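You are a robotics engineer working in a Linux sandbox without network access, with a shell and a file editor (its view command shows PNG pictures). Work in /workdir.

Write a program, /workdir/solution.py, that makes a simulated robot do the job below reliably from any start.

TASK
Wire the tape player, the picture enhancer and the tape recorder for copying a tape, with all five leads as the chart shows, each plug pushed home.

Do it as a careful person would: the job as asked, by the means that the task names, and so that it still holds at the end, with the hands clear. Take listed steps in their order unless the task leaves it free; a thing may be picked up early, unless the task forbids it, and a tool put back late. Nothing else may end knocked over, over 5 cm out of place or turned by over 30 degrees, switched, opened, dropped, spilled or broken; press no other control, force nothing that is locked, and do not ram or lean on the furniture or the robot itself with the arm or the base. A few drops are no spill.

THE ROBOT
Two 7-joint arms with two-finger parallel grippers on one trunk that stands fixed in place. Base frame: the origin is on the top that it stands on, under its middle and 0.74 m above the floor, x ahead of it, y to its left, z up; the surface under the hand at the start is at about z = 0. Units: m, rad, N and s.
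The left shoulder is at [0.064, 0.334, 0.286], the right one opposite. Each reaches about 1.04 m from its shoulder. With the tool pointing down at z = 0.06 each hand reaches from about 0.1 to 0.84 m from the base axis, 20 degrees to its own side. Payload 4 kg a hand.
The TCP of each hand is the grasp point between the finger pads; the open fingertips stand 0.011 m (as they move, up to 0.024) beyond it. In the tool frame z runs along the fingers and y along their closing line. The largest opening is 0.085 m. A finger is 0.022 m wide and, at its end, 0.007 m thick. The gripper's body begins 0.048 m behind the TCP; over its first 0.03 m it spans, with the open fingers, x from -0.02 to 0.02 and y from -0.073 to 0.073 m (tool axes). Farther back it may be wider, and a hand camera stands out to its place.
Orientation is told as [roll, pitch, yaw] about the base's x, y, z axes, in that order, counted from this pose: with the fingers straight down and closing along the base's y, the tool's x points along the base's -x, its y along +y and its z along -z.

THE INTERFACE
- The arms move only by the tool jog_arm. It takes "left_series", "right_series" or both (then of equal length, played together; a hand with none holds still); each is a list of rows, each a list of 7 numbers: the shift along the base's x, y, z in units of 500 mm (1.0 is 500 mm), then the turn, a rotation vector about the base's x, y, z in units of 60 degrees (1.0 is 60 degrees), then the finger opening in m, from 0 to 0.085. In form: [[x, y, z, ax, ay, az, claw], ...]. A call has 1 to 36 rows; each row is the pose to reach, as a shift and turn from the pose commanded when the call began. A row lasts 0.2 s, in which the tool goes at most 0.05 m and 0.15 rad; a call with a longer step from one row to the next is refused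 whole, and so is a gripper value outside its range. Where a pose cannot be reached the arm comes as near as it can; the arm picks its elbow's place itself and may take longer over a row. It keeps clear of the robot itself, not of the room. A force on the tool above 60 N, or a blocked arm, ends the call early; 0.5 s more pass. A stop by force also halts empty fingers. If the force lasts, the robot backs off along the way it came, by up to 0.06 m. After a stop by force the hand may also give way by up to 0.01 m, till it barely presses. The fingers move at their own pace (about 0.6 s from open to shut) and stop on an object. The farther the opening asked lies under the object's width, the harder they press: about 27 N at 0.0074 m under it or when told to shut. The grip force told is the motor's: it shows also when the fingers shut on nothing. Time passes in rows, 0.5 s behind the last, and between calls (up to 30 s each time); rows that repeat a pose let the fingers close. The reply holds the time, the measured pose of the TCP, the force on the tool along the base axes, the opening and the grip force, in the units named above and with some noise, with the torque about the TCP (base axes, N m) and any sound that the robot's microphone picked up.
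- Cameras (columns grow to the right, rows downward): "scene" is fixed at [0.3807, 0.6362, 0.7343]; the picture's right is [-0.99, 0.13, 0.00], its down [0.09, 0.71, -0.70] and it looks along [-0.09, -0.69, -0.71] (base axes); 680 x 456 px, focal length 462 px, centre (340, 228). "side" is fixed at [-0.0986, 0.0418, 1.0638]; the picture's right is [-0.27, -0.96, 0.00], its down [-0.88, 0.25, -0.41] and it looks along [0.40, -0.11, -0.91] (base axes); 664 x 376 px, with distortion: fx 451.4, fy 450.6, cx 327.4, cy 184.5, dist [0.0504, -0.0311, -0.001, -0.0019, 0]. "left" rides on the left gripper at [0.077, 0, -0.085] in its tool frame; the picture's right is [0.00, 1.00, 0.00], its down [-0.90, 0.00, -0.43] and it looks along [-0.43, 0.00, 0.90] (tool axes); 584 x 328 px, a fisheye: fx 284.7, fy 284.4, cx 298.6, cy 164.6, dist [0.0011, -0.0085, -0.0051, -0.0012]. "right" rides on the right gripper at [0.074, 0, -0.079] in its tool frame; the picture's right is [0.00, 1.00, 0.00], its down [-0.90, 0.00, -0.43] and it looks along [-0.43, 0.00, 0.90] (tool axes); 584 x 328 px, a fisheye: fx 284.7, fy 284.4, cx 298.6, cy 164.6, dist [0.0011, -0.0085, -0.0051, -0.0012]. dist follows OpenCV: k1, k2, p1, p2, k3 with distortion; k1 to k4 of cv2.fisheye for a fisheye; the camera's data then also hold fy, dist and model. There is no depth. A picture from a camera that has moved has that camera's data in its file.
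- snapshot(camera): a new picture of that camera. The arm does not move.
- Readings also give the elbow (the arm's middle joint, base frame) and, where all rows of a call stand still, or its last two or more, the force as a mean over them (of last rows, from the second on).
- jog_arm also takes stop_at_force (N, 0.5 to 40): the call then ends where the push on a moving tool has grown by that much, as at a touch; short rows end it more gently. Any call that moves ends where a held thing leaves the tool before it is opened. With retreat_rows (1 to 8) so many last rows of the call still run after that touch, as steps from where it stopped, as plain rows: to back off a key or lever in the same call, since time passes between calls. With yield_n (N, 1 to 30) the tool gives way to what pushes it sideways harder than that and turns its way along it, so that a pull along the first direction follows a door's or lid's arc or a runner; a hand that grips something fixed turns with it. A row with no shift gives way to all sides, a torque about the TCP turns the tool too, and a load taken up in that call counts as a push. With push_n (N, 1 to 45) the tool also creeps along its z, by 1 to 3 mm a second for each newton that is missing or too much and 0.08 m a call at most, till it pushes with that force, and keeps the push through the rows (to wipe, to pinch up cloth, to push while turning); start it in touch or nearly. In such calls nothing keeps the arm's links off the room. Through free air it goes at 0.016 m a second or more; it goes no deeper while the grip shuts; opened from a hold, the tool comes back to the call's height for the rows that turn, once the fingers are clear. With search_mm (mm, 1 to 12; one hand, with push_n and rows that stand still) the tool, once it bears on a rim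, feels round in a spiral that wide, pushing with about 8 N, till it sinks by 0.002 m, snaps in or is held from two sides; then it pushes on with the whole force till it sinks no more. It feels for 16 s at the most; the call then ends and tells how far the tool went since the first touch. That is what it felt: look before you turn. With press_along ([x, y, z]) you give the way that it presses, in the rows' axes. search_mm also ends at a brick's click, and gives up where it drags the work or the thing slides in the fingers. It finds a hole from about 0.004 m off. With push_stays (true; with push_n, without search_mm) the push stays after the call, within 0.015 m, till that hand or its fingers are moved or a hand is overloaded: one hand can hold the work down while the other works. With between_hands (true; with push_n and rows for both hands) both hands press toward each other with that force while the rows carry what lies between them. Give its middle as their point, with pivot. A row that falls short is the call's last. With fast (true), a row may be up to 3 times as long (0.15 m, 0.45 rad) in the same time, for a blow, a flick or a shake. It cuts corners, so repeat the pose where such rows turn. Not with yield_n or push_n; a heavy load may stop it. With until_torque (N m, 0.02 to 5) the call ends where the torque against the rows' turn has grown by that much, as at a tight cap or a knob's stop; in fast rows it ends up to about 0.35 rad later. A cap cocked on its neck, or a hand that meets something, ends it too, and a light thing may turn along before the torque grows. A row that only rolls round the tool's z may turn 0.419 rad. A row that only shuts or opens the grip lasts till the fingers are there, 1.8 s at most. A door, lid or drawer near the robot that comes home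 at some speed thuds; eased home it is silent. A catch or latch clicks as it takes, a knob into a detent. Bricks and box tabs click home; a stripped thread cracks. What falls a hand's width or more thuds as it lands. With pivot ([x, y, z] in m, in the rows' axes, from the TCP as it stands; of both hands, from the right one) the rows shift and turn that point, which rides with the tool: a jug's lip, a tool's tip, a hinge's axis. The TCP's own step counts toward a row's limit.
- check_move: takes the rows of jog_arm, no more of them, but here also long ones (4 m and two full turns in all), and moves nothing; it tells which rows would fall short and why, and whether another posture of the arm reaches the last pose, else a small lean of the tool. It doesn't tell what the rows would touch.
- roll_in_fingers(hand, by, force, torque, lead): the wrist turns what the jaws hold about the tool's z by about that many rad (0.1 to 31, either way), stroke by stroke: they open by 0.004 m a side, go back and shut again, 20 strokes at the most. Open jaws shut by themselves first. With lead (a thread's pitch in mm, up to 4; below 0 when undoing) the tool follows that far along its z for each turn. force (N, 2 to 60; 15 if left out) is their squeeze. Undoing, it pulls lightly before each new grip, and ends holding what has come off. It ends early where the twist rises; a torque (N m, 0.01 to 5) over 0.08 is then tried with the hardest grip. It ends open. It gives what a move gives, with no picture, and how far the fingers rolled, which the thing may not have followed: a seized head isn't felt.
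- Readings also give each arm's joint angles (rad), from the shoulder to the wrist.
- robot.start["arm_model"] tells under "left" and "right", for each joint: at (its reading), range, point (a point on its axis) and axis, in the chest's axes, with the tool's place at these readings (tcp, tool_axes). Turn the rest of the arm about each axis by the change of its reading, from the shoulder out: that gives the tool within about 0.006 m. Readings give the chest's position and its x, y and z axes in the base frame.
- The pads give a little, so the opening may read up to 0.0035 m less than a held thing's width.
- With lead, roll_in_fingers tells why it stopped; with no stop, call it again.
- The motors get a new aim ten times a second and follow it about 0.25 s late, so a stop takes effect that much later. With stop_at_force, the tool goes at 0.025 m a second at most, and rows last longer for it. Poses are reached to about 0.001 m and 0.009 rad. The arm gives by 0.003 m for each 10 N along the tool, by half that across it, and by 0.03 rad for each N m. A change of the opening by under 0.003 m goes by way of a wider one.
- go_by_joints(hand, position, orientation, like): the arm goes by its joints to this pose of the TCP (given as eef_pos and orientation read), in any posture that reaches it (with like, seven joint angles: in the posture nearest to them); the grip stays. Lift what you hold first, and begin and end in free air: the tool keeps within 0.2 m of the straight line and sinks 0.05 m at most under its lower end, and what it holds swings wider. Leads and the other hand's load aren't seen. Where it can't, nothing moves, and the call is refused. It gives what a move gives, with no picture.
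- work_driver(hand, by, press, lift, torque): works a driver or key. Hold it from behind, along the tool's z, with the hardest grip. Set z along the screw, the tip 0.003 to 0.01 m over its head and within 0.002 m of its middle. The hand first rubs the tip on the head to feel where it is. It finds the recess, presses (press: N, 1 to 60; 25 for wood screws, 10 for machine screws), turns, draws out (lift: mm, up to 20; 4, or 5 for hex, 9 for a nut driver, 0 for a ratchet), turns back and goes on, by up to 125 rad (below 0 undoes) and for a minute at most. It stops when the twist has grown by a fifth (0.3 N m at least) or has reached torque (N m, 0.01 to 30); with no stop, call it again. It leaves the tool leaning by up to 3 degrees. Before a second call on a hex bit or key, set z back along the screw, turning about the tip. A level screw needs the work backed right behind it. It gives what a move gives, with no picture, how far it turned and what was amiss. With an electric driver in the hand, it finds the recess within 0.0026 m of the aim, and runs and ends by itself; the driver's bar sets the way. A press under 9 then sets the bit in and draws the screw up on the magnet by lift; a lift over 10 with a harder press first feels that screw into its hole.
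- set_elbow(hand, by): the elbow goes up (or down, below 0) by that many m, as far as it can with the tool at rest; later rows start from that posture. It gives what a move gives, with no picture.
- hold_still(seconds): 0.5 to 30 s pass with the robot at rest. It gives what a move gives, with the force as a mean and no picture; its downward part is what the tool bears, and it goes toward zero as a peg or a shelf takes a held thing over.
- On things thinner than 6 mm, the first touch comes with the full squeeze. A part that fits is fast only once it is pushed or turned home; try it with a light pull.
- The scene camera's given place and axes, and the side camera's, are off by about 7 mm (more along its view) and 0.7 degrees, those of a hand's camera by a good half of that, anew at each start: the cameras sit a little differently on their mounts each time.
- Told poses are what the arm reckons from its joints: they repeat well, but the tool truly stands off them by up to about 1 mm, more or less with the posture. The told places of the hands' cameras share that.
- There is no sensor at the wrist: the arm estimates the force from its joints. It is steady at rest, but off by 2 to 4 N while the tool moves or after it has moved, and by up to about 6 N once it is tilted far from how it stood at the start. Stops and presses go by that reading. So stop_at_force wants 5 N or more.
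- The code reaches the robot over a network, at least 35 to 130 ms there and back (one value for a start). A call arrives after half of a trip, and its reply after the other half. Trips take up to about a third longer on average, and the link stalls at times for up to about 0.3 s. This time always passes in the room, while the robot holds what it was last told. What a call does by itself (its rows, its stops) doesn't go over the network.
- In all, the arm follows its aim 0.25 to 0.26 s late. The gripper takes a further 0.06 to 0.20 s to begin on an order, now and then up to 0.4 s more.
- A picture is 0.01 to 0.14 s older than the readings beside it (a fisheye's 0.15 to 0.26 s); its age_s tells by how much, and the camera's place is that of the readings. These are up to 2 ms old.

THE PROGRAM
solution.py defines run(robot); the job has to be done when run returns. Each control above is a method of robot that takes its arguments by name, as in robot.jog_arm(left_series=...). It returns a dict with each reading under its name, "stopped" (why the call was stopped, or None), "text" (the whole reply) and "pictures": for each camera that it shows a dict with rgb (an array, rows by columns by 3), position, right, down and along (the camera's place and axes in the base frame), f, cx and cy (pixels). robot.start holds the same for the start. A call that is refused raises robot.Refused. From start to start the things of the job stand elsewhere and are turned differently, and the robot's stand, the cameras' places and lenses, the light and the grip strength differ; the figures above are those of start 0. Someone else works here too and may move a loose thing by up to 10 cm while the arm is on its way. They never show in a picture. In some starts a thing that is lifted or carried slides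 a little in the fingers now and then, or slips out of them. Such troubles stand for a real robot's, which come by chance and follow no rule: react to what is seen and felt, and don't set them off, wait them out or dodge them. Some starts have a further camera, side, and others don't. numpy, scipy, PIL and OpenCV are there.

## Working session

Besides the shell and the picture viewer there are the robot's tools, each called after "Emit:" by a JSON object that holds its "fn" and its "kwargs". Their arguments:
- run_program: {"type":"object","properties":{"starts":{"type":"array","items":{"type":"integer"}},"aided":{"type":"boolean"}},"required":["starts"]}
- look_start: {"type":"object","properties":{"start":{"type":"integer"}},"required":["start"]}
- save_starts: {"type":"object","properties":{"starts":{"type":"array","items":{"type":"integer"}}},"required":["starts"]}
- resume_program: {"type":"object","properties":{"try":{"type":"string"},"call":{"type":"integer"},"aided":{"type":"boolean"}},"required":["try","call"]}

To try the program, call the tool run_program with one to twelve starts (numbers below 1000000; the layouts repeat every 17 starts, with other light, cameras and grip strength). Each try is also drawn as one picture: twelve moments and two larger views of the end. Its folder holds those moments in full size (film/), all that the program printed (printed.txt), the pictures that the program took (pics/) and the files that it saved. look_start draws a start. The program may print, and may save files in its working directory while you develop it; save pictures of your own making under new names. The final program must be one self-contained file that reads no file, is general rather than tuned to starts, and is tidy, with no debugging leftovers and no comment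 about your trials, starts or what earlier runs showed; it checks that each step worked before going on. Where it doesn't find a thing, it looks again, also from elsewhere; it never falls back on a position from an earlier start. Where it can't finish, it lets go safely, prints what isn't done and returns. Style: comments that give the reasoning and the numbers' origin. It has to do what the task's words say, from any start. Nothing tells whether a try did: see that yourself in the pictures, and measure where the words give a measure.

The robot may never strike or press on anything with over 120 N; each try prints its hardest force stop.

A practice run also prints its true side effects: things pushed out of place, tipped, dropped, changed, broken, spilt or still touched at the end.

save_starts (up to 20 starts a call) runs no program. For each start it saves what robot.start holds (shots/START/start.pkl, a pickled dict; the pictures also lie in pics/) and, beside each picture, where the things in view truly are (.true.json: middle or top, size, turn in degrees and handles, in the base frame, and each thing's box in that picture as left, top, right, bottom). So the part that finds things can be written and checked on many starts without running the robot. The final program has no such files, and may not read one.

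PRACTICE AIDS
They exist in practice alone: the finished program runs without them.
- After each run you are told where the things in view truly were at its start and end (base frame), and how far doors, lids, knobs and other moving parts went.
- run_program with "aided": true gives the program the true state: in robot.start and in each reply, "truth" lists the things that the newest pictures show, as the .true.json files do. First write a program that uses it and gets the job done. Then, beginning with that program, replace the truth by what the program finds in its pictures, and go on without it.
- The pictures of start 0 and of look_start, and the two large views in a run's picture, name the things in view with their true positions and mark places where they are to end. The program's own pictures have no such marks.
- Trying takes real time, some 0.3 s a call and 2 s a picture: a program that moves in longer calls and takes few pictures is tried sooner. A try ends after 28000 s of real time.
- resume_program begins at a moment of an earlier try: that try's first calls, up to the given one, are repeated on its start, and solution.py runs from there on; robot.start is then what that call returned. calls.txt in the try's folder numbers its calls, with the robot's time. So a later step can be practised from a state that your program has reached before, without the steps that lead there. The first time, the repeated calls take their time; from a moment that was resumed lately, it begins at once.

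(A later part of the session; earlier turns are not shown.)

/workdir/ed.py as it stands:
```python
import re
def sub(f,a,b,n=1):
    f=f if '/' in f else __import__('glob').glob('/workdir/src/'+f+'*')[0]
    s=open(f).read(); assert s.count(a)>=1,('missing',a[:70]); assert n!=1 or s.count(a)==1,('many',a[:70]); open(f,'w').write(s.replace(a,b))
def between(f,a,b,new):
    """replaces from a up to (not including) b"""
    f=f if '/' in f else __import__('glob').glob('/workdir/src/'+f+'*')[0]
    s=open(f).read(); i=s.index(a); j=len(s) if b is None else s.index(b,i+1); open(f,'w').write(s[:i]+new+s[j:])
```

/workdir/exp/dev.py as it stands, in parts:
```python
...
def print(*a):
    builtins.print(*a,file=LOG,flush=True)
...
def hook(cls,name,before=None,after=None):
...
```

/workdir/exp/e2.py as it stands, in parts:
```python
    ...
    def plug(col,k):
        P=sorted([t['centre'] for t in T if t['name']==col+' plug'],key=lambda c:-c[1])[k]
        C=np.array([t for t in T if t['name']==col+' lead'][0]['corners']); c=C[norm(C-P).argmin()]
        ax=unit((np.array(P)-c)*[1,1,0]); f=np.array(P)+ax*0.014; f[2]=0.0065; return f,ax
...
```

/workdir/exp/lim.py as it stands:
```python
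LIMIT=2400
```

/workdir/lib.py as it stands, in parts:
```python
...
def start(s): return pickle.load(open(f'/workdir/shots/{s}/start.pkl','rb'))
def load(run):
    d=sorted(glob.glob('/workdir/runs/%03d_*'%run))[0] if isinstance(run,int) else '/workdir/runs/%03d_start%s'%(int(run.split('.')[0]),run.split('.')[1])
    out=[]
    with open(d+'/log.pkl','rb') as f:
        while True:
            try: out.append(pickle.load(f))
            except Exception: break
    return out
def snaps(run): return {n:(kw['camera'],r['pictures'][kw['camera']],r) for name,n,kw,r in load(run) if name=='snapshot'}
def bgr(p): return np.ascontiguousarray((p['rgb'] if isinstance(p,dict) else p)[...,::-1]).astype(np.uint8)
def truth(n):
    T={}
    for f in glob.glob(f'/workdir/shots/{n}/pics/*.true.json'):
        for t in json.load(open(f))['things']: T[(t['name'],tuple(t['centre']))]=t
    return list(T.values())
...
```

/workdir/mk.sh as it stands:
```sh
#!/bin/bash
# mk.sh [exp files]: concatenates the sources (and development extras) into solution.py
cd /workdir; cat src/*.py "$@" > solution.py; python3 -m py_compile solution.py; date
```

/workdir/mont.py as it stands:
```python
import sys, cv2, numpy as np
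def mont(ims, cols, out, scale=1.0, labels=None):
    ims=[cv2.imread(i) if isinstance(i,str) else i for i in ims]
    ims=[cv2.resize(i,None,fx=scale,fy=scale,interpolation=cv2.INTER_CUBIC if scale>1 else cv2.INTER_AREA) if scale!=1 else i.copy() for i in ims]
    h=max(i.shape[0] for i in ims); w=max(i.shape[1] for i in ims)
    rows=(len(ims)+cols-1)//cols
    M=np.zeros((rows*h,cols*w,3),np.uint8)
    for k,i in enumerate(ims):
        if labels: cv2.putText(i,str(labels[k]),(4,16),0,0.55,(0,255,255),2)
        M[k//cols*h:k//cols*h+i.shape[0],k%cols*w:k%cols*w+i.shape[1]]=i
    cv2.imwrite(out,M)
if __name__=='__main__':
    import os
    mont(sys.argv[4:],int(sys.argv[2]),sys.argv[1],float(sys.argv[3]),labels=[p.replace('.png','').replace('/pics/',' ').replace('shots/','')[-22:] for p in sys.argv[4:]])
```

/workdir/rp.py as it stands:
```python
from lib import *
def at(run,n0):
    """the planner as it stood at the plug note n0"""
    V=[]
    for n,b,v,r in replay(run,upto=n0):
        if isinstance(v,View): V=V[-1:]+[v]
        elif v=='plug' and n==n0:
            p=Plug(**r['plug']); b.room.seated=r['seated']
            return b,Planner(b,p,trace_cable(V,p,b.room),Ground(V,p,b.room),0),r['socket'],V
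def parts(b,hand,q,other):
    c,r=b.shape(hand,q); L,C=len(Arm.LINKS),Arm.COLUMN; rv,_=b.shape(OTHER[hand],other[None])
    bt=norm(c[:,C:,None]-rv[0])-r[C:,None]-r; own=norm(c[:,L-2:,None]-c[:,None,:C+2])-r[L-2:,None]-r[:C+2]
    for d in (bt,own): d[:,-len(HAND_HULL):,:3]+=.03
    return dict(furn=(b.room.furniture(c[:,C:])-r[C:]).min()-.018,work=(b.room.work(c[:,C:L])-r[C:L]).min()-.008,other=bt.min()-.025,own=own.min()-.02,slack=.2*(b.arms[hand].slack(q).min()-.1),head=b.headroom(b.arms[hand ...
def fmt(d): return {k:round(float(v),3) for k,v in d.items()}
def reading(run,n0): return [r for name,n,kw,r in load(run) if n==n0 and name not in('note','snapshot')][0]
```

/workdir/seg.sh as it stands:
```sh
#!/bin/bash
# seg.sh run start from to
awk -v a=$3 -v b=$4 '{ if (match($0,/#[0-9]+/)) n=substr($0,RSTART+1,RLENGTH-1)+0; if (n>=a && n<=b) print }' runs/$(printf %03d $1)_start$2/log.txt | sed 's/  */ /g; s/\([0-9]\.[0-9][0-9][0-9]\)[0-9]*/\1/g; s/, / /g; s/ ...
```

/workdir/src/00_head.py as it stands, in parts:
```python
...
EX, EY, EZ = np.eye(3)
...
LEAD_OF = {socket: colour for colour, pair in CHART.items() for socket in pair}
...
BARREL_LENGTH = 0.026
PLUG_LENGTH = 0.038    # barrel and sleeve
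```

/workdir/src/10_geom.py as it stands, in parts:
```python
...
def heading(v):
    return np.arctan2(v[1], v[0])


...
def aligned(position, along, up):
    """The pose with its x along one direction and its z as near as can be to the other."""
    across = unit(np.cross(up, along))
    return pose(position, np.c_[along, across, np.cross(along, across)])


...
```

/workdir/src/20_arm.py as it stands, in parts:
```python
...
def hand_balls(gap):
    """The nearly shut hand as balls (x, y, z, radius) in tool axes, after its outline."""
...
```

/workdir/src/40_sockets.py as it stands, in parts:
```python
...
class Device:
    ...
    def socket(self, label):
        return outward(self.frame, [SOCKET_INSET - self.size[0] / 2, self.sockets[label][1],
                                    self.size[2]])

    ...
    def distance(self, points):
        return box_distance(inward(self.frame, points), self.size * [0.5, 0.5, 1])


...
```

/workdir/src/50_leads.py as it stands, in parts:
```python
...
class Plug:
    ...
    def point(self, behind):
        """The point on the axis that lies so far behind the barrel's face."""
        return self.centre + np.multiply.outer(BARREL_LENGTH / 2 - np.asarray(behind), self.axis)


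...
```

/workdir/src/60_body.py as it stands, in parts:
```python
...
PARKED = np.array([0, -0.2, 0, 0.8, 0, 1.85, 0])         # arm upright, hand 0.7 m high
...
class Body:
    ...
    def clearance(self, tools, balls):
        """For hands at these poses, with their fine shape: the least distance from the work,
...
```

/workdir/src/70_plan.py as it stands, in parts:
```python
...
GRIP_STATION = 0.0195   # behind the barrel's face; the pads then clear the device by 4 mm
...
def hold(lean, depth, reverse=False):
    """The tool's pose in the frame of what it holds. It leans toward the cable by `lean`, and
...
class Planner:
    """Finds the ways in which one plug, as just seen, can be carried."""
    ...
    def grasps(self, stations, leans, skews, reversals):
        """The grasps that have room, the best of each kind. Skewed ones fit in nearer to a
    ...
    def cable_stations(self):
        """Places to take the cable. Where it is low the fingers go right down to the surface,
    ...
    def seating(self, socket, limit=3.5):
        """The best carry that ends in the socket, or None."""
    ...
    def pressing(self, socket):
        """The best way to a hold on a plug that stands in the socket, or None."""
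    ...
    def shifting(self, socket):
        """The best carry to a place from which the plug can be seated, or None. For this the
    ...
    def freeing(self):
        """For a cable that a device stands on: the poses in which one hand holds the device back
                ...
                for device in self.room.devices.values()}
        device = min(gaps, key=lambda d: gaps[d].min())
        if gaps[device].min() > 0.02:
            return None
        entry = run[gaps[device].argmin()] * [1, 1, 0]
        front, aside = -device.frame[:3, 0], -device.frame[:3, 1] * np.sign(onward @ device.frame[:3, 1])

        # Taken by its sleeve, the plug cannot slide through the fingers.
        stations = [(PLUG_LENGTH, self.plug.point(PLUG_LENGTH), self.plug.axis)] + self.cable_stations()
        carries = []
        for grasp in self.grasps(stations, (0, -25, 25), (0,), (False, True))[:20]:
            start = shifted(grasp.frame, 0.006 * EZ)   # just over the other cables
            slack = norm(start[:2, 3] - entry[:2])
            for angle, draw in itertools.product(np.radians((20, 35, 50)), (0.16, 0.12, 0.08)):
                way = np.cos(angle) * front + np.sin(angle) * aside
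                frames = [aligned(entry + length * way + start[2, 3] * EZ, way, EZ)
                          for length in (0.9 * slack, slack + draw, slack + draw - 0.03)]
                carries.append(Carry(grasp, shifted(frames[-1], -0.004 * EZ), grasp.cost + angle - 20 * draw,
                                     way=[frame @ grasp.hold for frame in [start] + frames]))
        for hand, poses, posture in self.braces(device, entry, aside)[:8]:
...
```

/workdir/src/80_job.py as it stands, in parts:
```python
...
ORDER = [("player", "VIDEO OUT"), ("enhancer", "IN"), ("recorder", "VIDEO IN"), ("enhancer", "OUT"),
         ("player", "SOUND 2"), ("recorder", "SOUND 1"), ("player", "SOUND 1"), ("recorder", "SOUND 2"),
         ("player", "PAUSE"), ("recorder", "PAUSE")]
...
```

```bash
cd /workdir && python3 - <<'E'
from rp import *
b,P,so,V=at('8.0',78); d=b.room.devices['recorder']; print(d.place,b.room.wall)
old=P.braces
def br(*a):
    r=old(*a); print('entry',a[1:],[(h,p[2][:3,2].round(2)) for h,p,q in r]); return r
P.braces=br
ob=P.best
def be(c,w,r):
    print(len(c),{h:q.round(1) for h,q in r.items()}, 'parked:',ob(c,w,{h:PARKED for h in r}) is not None); return ob(c,w,r)
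P.best=be
print(P.freeing())
E
```

```text
[ 0.4121 -0.3401  0.0521] -0.7147033857929337
entry (array([ 0.361 , -0.4658,  0.    ]), array([ 0.0521, -0.9986, -0.    ])) [('left', array([ 0.28, -0.65, -0.71])), ('left', array([ 0.32, -0.75, -0.57])), ('left', array([ 0.2 , -0.46, -0.87]))]
0 {'right': array([ 1.4,  1. ,  0.1,  1.4, -0.3, -0. ,  0.1])} parked: False
0 {'right': array([ 0.8,  1.4, -1. ,  1.5,  2.5,  0.8, -1.7])} parked: False
0 {'right': array([ 1.1,  1.1, -0.4,  1. ,  0.7,  0.6, -0.5])} parked: False
None
```

```bash
cd /workdir && python3 - <<'E'
from rp import *
b,P,so,V=at('8.0',78); p=P.plug; d=b.room.devices['recorder']
print([t for t in V[-1].truth if 'recorder' in t['name']][0]['centre'],[t['centre'] for t in truth(0) if 'recorder' in t['name']])
for st in (0.038,0.032,0.013):
    pt=p.point(st); print(st,pt,d.distance(pt),len(P.grasps([(st,pt,p.axis)],(0,-25,-45,25),(0,),(False,True))))
    for lean in (0,-25,-45): print('  ',lean,b.clearance((aligned(pt,p.axis,EZ)@hold(np.radians(lean),0.0061))[None],hand_balls(0.023))[0])
E
```

```text
[0.41, -0.34, 0.038] []
0.038 [ 0.3656 -0.488   0.0065] 0.02022860168287463 0
   0 [-0.0063]
   -25 [0.0023]
   -45 [0.0019]
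0.032 [ 0.3675 -0.4937  0.0065] 0.026018808494854245 4
   0 [-0.0006]
   -25 [0.005]
   -45 [0.0052]
0.013 [ 0.3734 -0.5118  0.0065] 0.04435446339945623 6
   0 [0.004]
   -25 [0.005]
   -45 [0.0052]
```

```bash
cd /workdir && python3 - <<'E'
from ed import *
sub('70','''        stations = [(PLUG_LENGTH, self.plug.point(PLUG_LENGTH), self.plug.axis)] + self.cable_stations()
        carries = []
        for grasp in self.grasps(stations, (0, -25, 25), (0,), (False, True))[:20]:
''','''        stations = [(behind, self.plug.point(behind), self.plug.axis) for behind in (PLUG_LENGTH, GRIP_STATION)]
        carries = []
        for grasp in self.grasps(stations + self.cable_stations(), (0, -25, 25), (0,), (False, True))[:24]:
            grasp.cost += 0.7 * (grasp.station < BARREL_LENGTH)
''')
E
./mk.sh exp/dev.py exp/lim.py; python3 - <<'E'
from rp import *
b,P,so,V=at('8.0',78); t=time.time(); f=P.freeing(); print(time.time()-t)
if f: print(f[0][2][:3,3],f[0][2][:3,2],f[2].hand,f[2].grasp.kind,f[2].grasp.station,[w[:3,3].round(3) for w in f[2].way])
b,P,so,V=at('11.1',179); t=time.time(); print(P.seating(so),P.shifting(so).cost,time.time()-t)
b,P,so,V=at('11.1',336)
for s in list(b.room.seated):
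    l=b.room.seated.pop(s); p=Plug(LEAD_OF[s],b.room.socket(s)+.018*EZ,-EZ); c=Planner(b,p,p.point([.04,.05]),None,0).pressing(s); b.room.seated[s]=l; print(s,c and (c.hand,round(c.cost,1),round(np.degrees(heading(c.end[:3,2])))),end='; ')
E
cat > exp/first.py <<'E'

def _first(job):
    n=[k for k in range(17) if np.allclose(pickle.load(open(f'/workdir/shots/{k}/start.pkl','rb'))['pictures']['scene']['position'],SPY.start['pictures']['scene']['position'])]
    col='white' if n and n[0] in (13,16) else 'green'
    ORDER[:]=[s for s in ORDER if LEAD_OF[s]==col]
hook(Job,'work',_first)
E
echo "LIMIT=900" > exp/lim.py; ./mk.sh exp/dev.py exp/lim.py exp/first.py
```

```text
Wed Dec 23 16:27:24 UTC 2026
0.8591921329498291
None 0.6255360965880709 1.4165172576904297
('player', 'VIDEO OUT') ('left', np.float64(1.0), 180); ('enhancer', 'IN') ('left', np.float64(0.3), -165); ('recorder', 'VIDEO IN') ('left', np.float64(0.8), 165); ('enhancer', 'OUT') ('left', np.float64(0.3), 165); ('player', 'SOUND 2') ('left', np.float64(0.5), 75); ('recorder', 'SOUND 1') ('right', np.float64(0.8), -90); ('recorder', 'SOUND 2') ('right', np.float64(0.4), -90); ('player', 'PAUSE') ('left', np.float64(0.2), 90); ('recorder', 'PAUSE') ('right', np.float64(0.3), -120); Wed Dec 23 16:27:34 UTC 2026
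```

Emit:
{"fn": "run_program", "kwargs": {"starts": [0,3,13,16], "aided": true}}

```text
start 0: the program ran to its end; ended at 642 s after 292 calls; force stops 0; side effects: none; picture: runs/012_start0/film.png
truly, at the start (base frame, m): yellow lead middle [0.275, 0.15, 0.002]; yellow plug middle [0.28, 0.322, 0.007], turned 2.0 degrees; yellow plug middle [0.271, -0.022, 0.007], turned 3.0 degrees; green lead middle [0.323, -0.346, 0.002]; green plug middle [0.272, -0.182, 0.007], turned -168.0 degrees; green plug middle [0.374, -0.51, 0.007], turned 22.0 degrees; white lead middle [0.183, -0.064, 0.002]; white plug middle [0.169, 0.261, 0.006], turned -179.0 degrees; white plug middle [0.196, -0.389, 0.006], turned -7.0 degrees; red lead middle [0.197, -0.066, 0.003]; red plug middle [0.224, 0.264, 0.007], turned 58.0 degrees; red plug middle [0.165, -0.395, 0.007], turned -7.0 degrees; blue lead middle [0.15, -0.168, 0.003]; blue plug middle [0.09, 0.23, 0.006], turned 8.0 degrees; blue plug middle [0.204, -0.567, 0.006], turned -173.0 degrees; wiring chart middle [0.578, -0.094, 0.186], turned -88.0 degrees
truly, at the end (base frame, m): yellow lead middle [0.275, 0.15, 0.002]; yellow plug middle [0.28, 0.322, 0.007], turned 2.0 degrees; yellow plug middle [0.271, -0.022, 0.007], turned 3.0 degrees; green lead middle [0.224, -0.334, 0.008]; green plug middle [0.132, -0.209, 0.007], turned -1.0 degrees; green plug middle [0.317, -0.462, 0.008], turned 176.0 degrees; white lead middle [0.183, -0.065, 0.002]; white plug middle [0.169, 0.261, 0.007], turned 117.0 degrees; white plug middle [0.196, -0.39, 0.007], turned -7.0 degrees; red lead middle [0.197, -0.066, 0.003]; red plug middle [0.224, 0.264, 0.007], turned 8.0 degrees; red plug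 middle [0.165, -0.395, 0.007], turned -7.0 degrees; blue lead middle [0.15, -0.168, 0.003]; blue plug middle [0.091, 0.23, 0.007], turned 12.0 degrees; blue plug middle [0.204, -0.567, 0.007], turned -175.0 degrees; picture enhancer middle [0.376, -0.113, 0.03], turned -89.0 degrees
getattr(self.robot, control)(**arguments)
  File "solution.py", line 1939, in call
    if time.time()-s.t0>LIMIT: raise TimeoutError()
                               ^^^^^^^^^^^^^^^^^^^^
TimeoutError

seated 0 tries [0, 0, 9, 5, 0, 0, 0, 0, 0, 0] wall 904

start 3: the program ran to its end; ended at 239 s after 104 calls; force stops 0; side effects: none; picture: runs/012_start3/film.png
truly, at the start (base frame, m): yellow lead middle [0.404, 0.018, 0.031]; yellow plug middle [0.348, 0.167, 0.007], turned -167.0 degrees; yellow plug middle [0.527, -0.07, 0.067], turned 73.0 degrees; green lead middle [0.408, -0.378, 0.002]; green plug middle [0.39, -0.209, 0.007], turned 4.0 degrees; green plug middle [0.451, -0.544, 0.006], turned 19.0 degrees; white lead middle [0.315, -0.039, 0.002]; white plug middle [0.298, 0.293, 0.007], turned 11.0 degrees; white plug middle [0.335, -0.37, 0.006], turned 5.0 degrees; red lead middle [0.254, -0.216, 0.002]; red plug middle [0.195, 0.11, 0.007], turned 12.0 degrees; red plug middle [0.312, -0.543, 0.007], turned 18.0 degrees; blue lead middle [0.365, -0.258, 0.004]; blue plug middle [0.322, 0.11, 0.008], turned -76.0 degrees; blue plug middle [0.36, -0.656, 0.007], turned 6.0 degrees; wiring chart middle [0.68, -0.078, 0.186], turned -90.0 degrees
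truly, at the end (base frame, m): yellow lead middle [0.406, 0.023, 0.031]; yellow plug middle [0.362, 0.169, 0.007], turned -174.0 degrees; yellow plug middle [0.528, -0.064, 0.066], turned 59.0 degrees; green lead middle [0.444, -0.172, 0.143]; green plug middle [0.441, -0.133, 0.076], turned 171.0 degrees; green plug middle [0.446, -0.288, 0.093], turned -86.0 degrees; white lead middle [0.315, -0.039, 0.002]; white plug middle [0.298, 0.293, 0.007], turned 18.0 degrees; white plug middle [0.335, -0.37, 0.007], turned 6.0 degrees; red lead middle [0.254, -0.216, 0.002]; red plug middle [0.195, 0.11, 0.007], turned 12.0 degrees; red plug middle [0.312, -0.543, 0.007], turned 18.0 degrees; blue lead middle [0.365, -0.258, 0.003]; blue plug middle [0.322, 0.111, 0.008], turned -97.0 degrees; blue plug middle [0.36, -0.656, 0.007], turned 6.0 degrees
seated 2 tries [0, 0, 2, 2, 0, 0, 0, 0, 0, 0] wall 369

start 13: the program ran to its end; ended at 530 s after 303 calls; force stops 0; side effects: dub white lead b is still touched; picture: runs/012_start13/film.png
truly, at the start (base frame, m): yellow lead middle [0.32, 0.084, 0.007]; yellow plug middle [0.342, 0.254, 0.006], turned -7.0 degrees; yellow plug middle [0.284, -0.084, 0.007], turned 170.0 degrees; green lead middle [0.334, -0.156, 0.004]; green plug middle [0.288, 0.009, 0.006], turned 19.0 degrees; green plug middle [0.364, -0.325, 0.006], turned -171.0 degrees; white lead middle [0.364, -0.101, 0.003]; white plug middle [0.293, 0.223, 0.006], turned 7.0 degrees; white plug middle [0.423, -0.426, 0.007], turned 50.0 degrees; red lead middle [0.335, 0.074, 0.002]; red plug middle [0.383, 0.4, 0.007], turned -5.0 degrees; red plug middle [0.28, -0.25, 0.007], turned 173.0 degrees; blue lead middle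 [0.269, 0.023, 0.002]; blue plug middle [0.264, 0.427, 0.007], turned 8.0 degrees; blue plug middle [0.275, -0.381, 0.006], turned 2.0 degrees; tape recorder middle [0.5, -0.255, 0.038], turned -90.0 degrees
truly, at the end (base frame, m): yellow lead middle [0.323, 0.083, 0.004]; yellow plug middle [0.35, 0.253, 0.007], turned 172.0 degrees; yellow plug middle [0.291, -0.086, 0.007], turned -19.0 degrees; green lead middle [0.335, -0.156, 0.004]; green plug middle [0.287, 0.009, 0.007], turned 20.0 degrees; green plug middle [0.363, -0.325, 0.007], turned -171.0 degrees; white lead middle [0.349, -0.183, 0.004]; white plug middle [0.301, 0.144, 0.007], turned 16.0 degrees; white plug middle [0.317, -0.5, 0.014], turned -45.0 degrees; red lead middle [0.335, 0.074, 0.002]; red plug middle [0.383, 0.4, 0.007], turned 0.0 degrees; red plug middle [0.28, -0.25, 0.007], turned 166.0 degrees; blue lead middle [0.269, 0.023, 0.002]; blue plug middle [0.264, 0.427, 0.007], turned 8.0 degrees; blue plug middle [0.275, -0.381, 0.007], turned 4.0 degrees; tape recorder middle [0.502, -0.257, 0.038], turned -88.0 degrees
getattr(self.robot, control)(**arguments)
  File "solution.py", line 1939, in call
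    if time.time()-s.t0>LIMIT: raise TimeoutError()
                               ^^^^^^^^^^^^^^^^^^^^
TimeoutError

seated 0 tries [0, 0, 0, 0, 0, 6, 4, 0, 0, 0] wall 911

start 16: the program ran to its end; ended at 600 s after 313 calls; force stops 0; side effects: none; picture: runs/012_start16/film.png
truly, at the start (base frame, m): yellow lead middle [0.362, 0.202, 0.002]; yellow plug middle [0.372, 0.374, 0.007], turned 0.0 degrees; yellow plug middle [0.353, 0.031, 0.007], turned 2.0 degrees; green lead middle [0.36, -0.263, 0.002]; green plug middle [0.376, -0.092, 0.007], turned 0.0 degrees; green plug middle [0.344, -0.434, 0.007], turned -2.0 degrees; white lead middle [0.421, 0.119, 0.002]; white plug middle [0.448, 0.45, 0.007], turned 174.0 degrees; white plug middle [0.394, -0.211, 0.006], turned -3.0 degrees; red lead middle [0.249, 0.045, 0.002]; red plug middle [0.296, 0.372, 0.006], turned -11.0 degrees; red plug middle [0.192, -0.278, 0.007], turned 173.0 degrees; blue lead middle [0.238, -0.08, 0.003]; blue plug middle [0.219, 0.312, 0.007], turned 160.0 degrees; blue plug middle [0.299, -0.472, 0.006], turned 6.0 degrees; tape recorder middle [0.517, -0.256, 0.038], turned -89.0 degrees
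truly, at the end (base frame, m): yellow lead middle [0.362, 0.199, 0.002]; yellow plug middle [0.352, 0.369, 0.007], turned 12.0 degrees; yellow plug middle [0.352, 0.027, 0.007], turned 174.0 degrees; green lead middle [0.359, -0.263, 0.002]; green plug middle [0.373, -0.091, 0.007], turned 1.0 degrees; green plug middle [0.344, -0.434, 0.007], turned 6.0 degrees; white lead middle [0.4, 0.136, 0.004]; white plug middle [0.283, 0.402, 0.01], turned -5.0 degrees; white plug middle [0.402, -0.191, 0.007], turned -5.0 degrees; red lead middle [0.249, 0.045, 0.002]; red plug middle [0.293, 0.372, 0.007], turned -6.0 degrees; red plug middle [0.193, -0.278, 0.007], turned 103.0 degrees; blue lead middle [0.238, -0.08, 0.003]; blue plug middle [0.219, 0.312, 0.007], turned 163.0 degrees; blue plug middle [0.299, -0.472, 0.006], turned 6.0 degrees; picture enhancer middle [0.476, -0.013, 0.03], turned -97.0 degrees
getattr(self.robot, control)(**arguments)
  File "solution.py", line 1939, in call
    if time.time()-s.t0>LIMIT: raise TimeoutError()
                               ^^^^^^^^^^^^^^^^^^^^
TimeoutError

seated 0 tries [0, 0, 0, 0, 0, 10, 7, 0, 0, 0] wall 901
```

```bash
cd /workdir && python3 sm.py 12; for s in 0 13 16; do echo S$s; grep -A16 FREE runs/012_start$s/log.txt | grep 'FREE\| free \|Setback' | head -8 | sed 's/  */ /g; s/, / /g' | cut -c1-150; done
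```

```text
START 0
  #15 green r1 (374 -510 6) h-71 t0 SHIFT r r0 l0 k0 st13>(239 -591 8) s-158 c0.7 !lead is caught.
  #33 green r2 (365 -514 8) h-77 t-4 g3 SHIFT r r0 l0 k0 st19>(484 -630 8) s-67 c0.8 !lead is caught.
  #65 green r3 (356 -517 8) h-81 t-4 g3 SHIFT r r0 l0 k0 st19>(225 -607 8) s-135 c0.7 !lead is caught.
  #96 green e1 (270 -187 6) h107 t0 FREE l r0 l-25 k0 st19>(128 -213 8) s133 c1.6 !arm has no room for that mov
  #107 green r4 (352 -518 9) h-81 t-7 !no way to take green plug wh
  #113 green e2 (270 -187 6) h107 t0 SHIFT r r0 l-25 k0 st13>(243 -133 8) s135 c0.4 !lead is caught.
  #132 green r5 (350 -518 8) h-81 t-7 FREE l r0 l-25 k0 st19>(131 -212 8) s133 c1.0 !arm has no room for that mov
  #149 green e3 (269 -187 6) h107 t0 SHIFT r r0 l-25 k0 st7>(240 -141 8) s112 c0.3 !lead is caught.
  #168 green r6 (348 -518 8) h-81 t-6 FREE l r0 l-25 k0 st62>(138 -205 4) s133 c0.8
  #201 green r7 (334 -471 11) h-93 t21 !no way to take green plug wh
  #210 green e4 (145 -211 6) h96 t0 SHIFT l r0 l-25 k-25 st62>(-22 -198 8) s180 c3.8 !lead is caught.
  #237 green r8 (327 -469 9) h-91 t11 FREE l r0 l-25 k0 st38>(108 -200 8) s141 c0.3 !arm has no room for that mov
  #255 green e5 (148 -210 6) h84 t0 SHIFT l r0 l-25 k0 st74>(-20 -183 8) s180 c2.1 !lead is caught.
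START 3
  #15 green r1 (450 -545 6) h-71 t0 SHIFT r r0 l0 k0 st7>(563 -574 8) s-23 c0.6
  #55 green e1 (378 -290 9) h-16 t-7 SEAT l r0 l42 k0 s135 c0.9 !plug is not where it was mea
START 13
  #14 white r1 (423 -429 10) h-77 t4 SHIFT r r0 l0 k0 st7>(355 -503 8) s-90 c0.5 !lead is caught.
  #33 white r2 (421 -437 6) h-88 t0 g3 SHIFT r r0 l0 k0 st7>(324 -495 8) s-113 c0.5 !lead is caught.
  #64 white r3 (423 -441 6) h-89 t0 g3 SHIFT r r0 l0 k0 st19>(353 -449 8) s-67 c0.7 !lead is caught.
  #95 white p1 (290 204 6) h100 t0 g3 SEAT l r0 l50 k0 s60 c0.6 !lead is caught.
  #128 white r4 (429 -444 6) h-87 t0 g3 SHIFT r r0 l0 k0 st13>(362 -511 8) s-90 c0.7 !lead is caught.
  #157 white p2 (293 200 6) h101 t0 g3 SEAT l r0 l58 k0 s60 c0.9 !lead is caught.
  #187 white r5 (429 -444 6) h-93 t0 g3 SHIFT r r0 l25 k0 st7>(263 -449 8) s-135 c2.1 !lead is caught.
  #216 white p3 (293 203 6) h100 t0 g3 SEAT l r0 l50 k0 s60 c0.4 !lead is caught.
  #246 white r6 (416 -448 9) h-88 t-8 g3 SHIFT r r0 l25 k-25 st19>(297 -455 11) s-113 c2.3 !lead is caught.
  #277 white p4 (291 197 6) h99 t0 FREE r r0 l0 k0 st19>(338 -474 13) s-128 c1.4
START 16
  #14 white r1 (392 -213 9) h-95 t2 !no way to take white plug wh
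  #20 white r2 (392 -212 10) h-95 t2 !no way to take white plug wh
  #26 white r3 (392 -212 9) h-95 t2 !no way to take white plug wh
  #32 white p1 (447 451 6) h85 t0 SEAT l r0 l22 k0 s75 c1.2 !lead is caught.
  #52 white r4 (392 -212 10) h-94 t1 FREE l r0 l-25 k0 st38>(307 506 8) s131 c-1.7
  #81 white r5 (394 -197 10) h-97 t3 !no way to take white plug wh
  #91 white p2 (354 438 9) h129 t-9 SEAT l r0 l32 k0 s90 c0.9 !lead is caught.
  #110 white r6 (394 -197 6) h-95 t0 FREE l r0 l-25 k0 st38>(266 510 15) s134 c-1.5
  #138 white r7 (394 -196 10) h-95 t0 SHIFT l r0 l0 k0 st98>(359 -118 8) s-113 c3.0 !lead is caught.
  #161 white p3 (330 424 8) h137 t-6 FREE l r0 l0 k0 st38>(311 440 13) s137 c0.6
  #186 white p4 (345 439 8) h115 t-7 SHIFT l r0 l25 k0 st13>(291 506 8) s135 c0.3 !lead is caught.
  #209 white r8 (390 -204 9) h-91 t3 g3 !no way to take white plug wh
  #232 white p5 (343 438 9) h118 t-4 SEAT l r0 l22 k0 s90 c1.1 !lead is caught.
  #248 white r9 (390 -207 10) h-90 t2 g3 !no way to take white plug wh
  #266 white p6 (318 414 9) h141 t-10 SEAT l r0 l50 k24 s60 c1.5 !lead is caught.
  #282 white r10 (388 -203 10) h-100 t0 g3 !no way to take white plug wh
S0
 FREE left roll 0 lean -25 skew 0 rev 0 st 0.019 side 133 to [ 0.128 -0.213 0.008] cost 1.62 brace [ 0.3012 -0.4294 0.0618]
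 #105 233.1 free jog right [0.2588 -0.2784 0.1675] F [0.5 1.3 -0.5] gap 0.0237
 #106 235.6 free jog right [0.2854 -0.4301 0.1316] F [1.0 -1.1 0.7] gap 0.0237
 #107 236.8 free jog right [0.2712 -0.4311 0.1617] F [1.4 -1.3 -1.2] gap 0.0237
Setback: the arm has no room for that move.
Setback: no way to take the green plug where it lies.
 FREE left roll 0 lean -25 skew 0 rev 0 st 0.019 side 133 to [ 0.131 -0.212 0.008] cost 1.01 brace [ 0.3005 -0.4277 0.0618]
 #147 317.5 free jog right [0.26 -0.2823 0.1608] F [0.7 0.4 -0.9] gap 0.0237
S13
 FREE right roll 0 lean 0 skew 0 rev 0 st 0.019 side -128 to [ 0.338 -0.474 0.013] cost 1.44 brace [ 0.3866 -0.3339 0.0587]
 #292 501.9 free jog right [0.3507 -0.3286 0.7195] F [-0.5 0.5 -0.4] gap 0.0316
 #293 504.4 free go_ right [0.3515 -0.3287 0.7198] F [1.0 0.7 -0.2] gap 0.0316
 #294 507.6 free jog left [0.576 -0.0643 0.4989] F [0.4 -0.3 1.3] gap 0.024
 #295 510.7 free jog left [0.3723 -0.3334 0.1491] F [0.8 0.6 2.1] gap 0.024
 #296 512.5 free jog left [0.3717 -0.3345 0.0587] F [-0.5 0.7 2.1] gap 0.0
 #297 514.0 free jog left [0.3791 -0.3344 0.0584] F [-0.1 1.3 2.3] gap 0.0 TOUCH r5
 #303 529.5 free jog right [0.3192 -0.4971 0.0305] F [2.0 0.8 0.5] gap 0.0128
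S16
 FREE left roll 0 lean -25 skew 0 rev 0 st 0.038 side 131 to [0.307 0.506 0.008] cost -1.70 brace [0.3972 0.2968 0.0618]
 #66 118.0 free jog left [0.352 0.3292 0.7185] F [0.9 -0.1 1.2] gap 0.0239
 #67 121.4 free jog right [0.2516 0.055 0.1062] F [-1.1 -0.9 -1.2] gap 0.0239
 #68 124.8 free jog right [0.3822 0.2965 0.1324] F [-1.0 0.9 -4.1] gap 0.0239
 #69 128.7 free go_ right [0.3822 0.2963 0.1316] F [-0.7 -0.3 -2.5] gap 0.0239
 #70 130.3 free jog right [0.3822 0.2961 0.0616] F [0.3 2.8 -3.9] gap 0.0
 #71 131.9 free jog right [0.3976 0.2969 0.0625] F [-2.2 2.7 -2.8] gap 0.0
 #77 148.1 free jog left [0.3589 0.4329 0.032] F [7.3 -9.3 -1.4] gap 0.0084 TOUCH r15
```

```bash
cd /workdir && ./seg.sh 12 16 75 80;./seg.sh 12 16 132 137; ./seg.sh 12 0 195 200; python3 - <<'E'
from lib import *
ims=[];lab=[]
for r,ns in (('12.16',(17,20,62,65,94,97,98,99)),('12.13',(17,20)),('12.0',(18,21,22,206,207,210,211))):
    S=snaps(r)
    for n in ns:
        if n in S: ims.append(bgr(S[n][1])); lab.append(r+' %d '%n+S[n][2]['tag'])
    print(r,sorted({(n//40*40,tuple(t['centre'][:2]),t['yaw']) for n in S for t in S[n][2]['truth'] if t['name']==('tape player' if r=='12.16' else 'tape recorder')})[::2])
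mont(ims[:12],3,'tmp/a.png',0.75,labels=lab[:12])
E
```

```text
 #75 take left [0.442 0.433 0.026] F [0.1 -0.4 1.2] gap 0.023
 #76 take left [0.442 0.433 0.026] F [0.43 -0.07 1.29] gap 0.008
 #77 free left [0.358 0.432 0.032] F [7.3 -9.3 -1.4] gap 0.008 TOUCH r15
 #78 free left [0.376 0.414 0.032] F [-0.2 0.8 2.5] gap 0.008
 #79 lay_back left [0.376 0.414 0.032] F [0.16 0.44 2.66] gap 0.023
 #80 lay_back left [0.375 0.414 0.082] F [0.7 -2.1 -0.3] gap 0.023
 #132 take left [0.354 0.429 0.027] F [0.6 0.2 0.5] gap 0.023
 #133 take left [0.354 0.429 0.027] F [0.46 0.13 0.69] gap 0.012
 #134 free left [0.304 0.470 0.036] F [-0.4 -0.9 2.2] gap 0.0 stopped in row 12 (left hand): the held thing left the tool; the commanded pose is now t
 #135 free left [0.325 0.448 0.036] F [2.3 1.4 0.9] gap 0.0
 #136 lay_back left [0.324 0.449 0.037] F [2.94 1.49 4.66] gap 0.024
 #137 lay_back left [0.325 0.448 0.066] F [1.1 0.2 -0.7] gap 0.023
 #195 take left [0.283 -0.227 0.026] F [-0.3 0.1 2.1] gap 0.014
 #196 take left [0.282 -0.227 0.026] F [-1.35 -0.91 2.79] gap 0.002
 #197 free left [0.161 -0.228 0.039] F [2.7 -4.9 -0.6] gap 0.002 TOUCH r22
 #198 free left [0.181 -0.248 0.039] F [-1.2 -0.3 0.4] gap 0.002
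 #199 lay_back left [0.181 -0.248 0.039] F [-1.22 -0.87 0.62] gap 0.024
 #200 lay_back left [0.181 -0.248 0.190] F [0.2 -1.5 0.6] gap 0.024
12.16 [(40, (0.512, 0.224), -89.0), (160, (0.491, 0.234), -82.0), (200, (0.491, 0.234), -82.0)]
12.13 [(0, (0.5, -0.255), -90.0), (40, (0.502, -0.257), -89.0), (80, (0.503, -0.258), -88.0), (160, (0.503, -0.258), -88.0), (200, (0.503, -0.258), -88.0), (280, (0.502, -0.257), -88.0)]
12.0 [(0, (0.41, -0.34), -87.0), (40, (0.41, -0.34), -87.0), (80, (0.41, -0.34), -87.0), (120, (0.409, -0.339), -88.0), (200, (0.406, -0.329), -93.0), (280, (0.399, -0.322), -97.0)]
```

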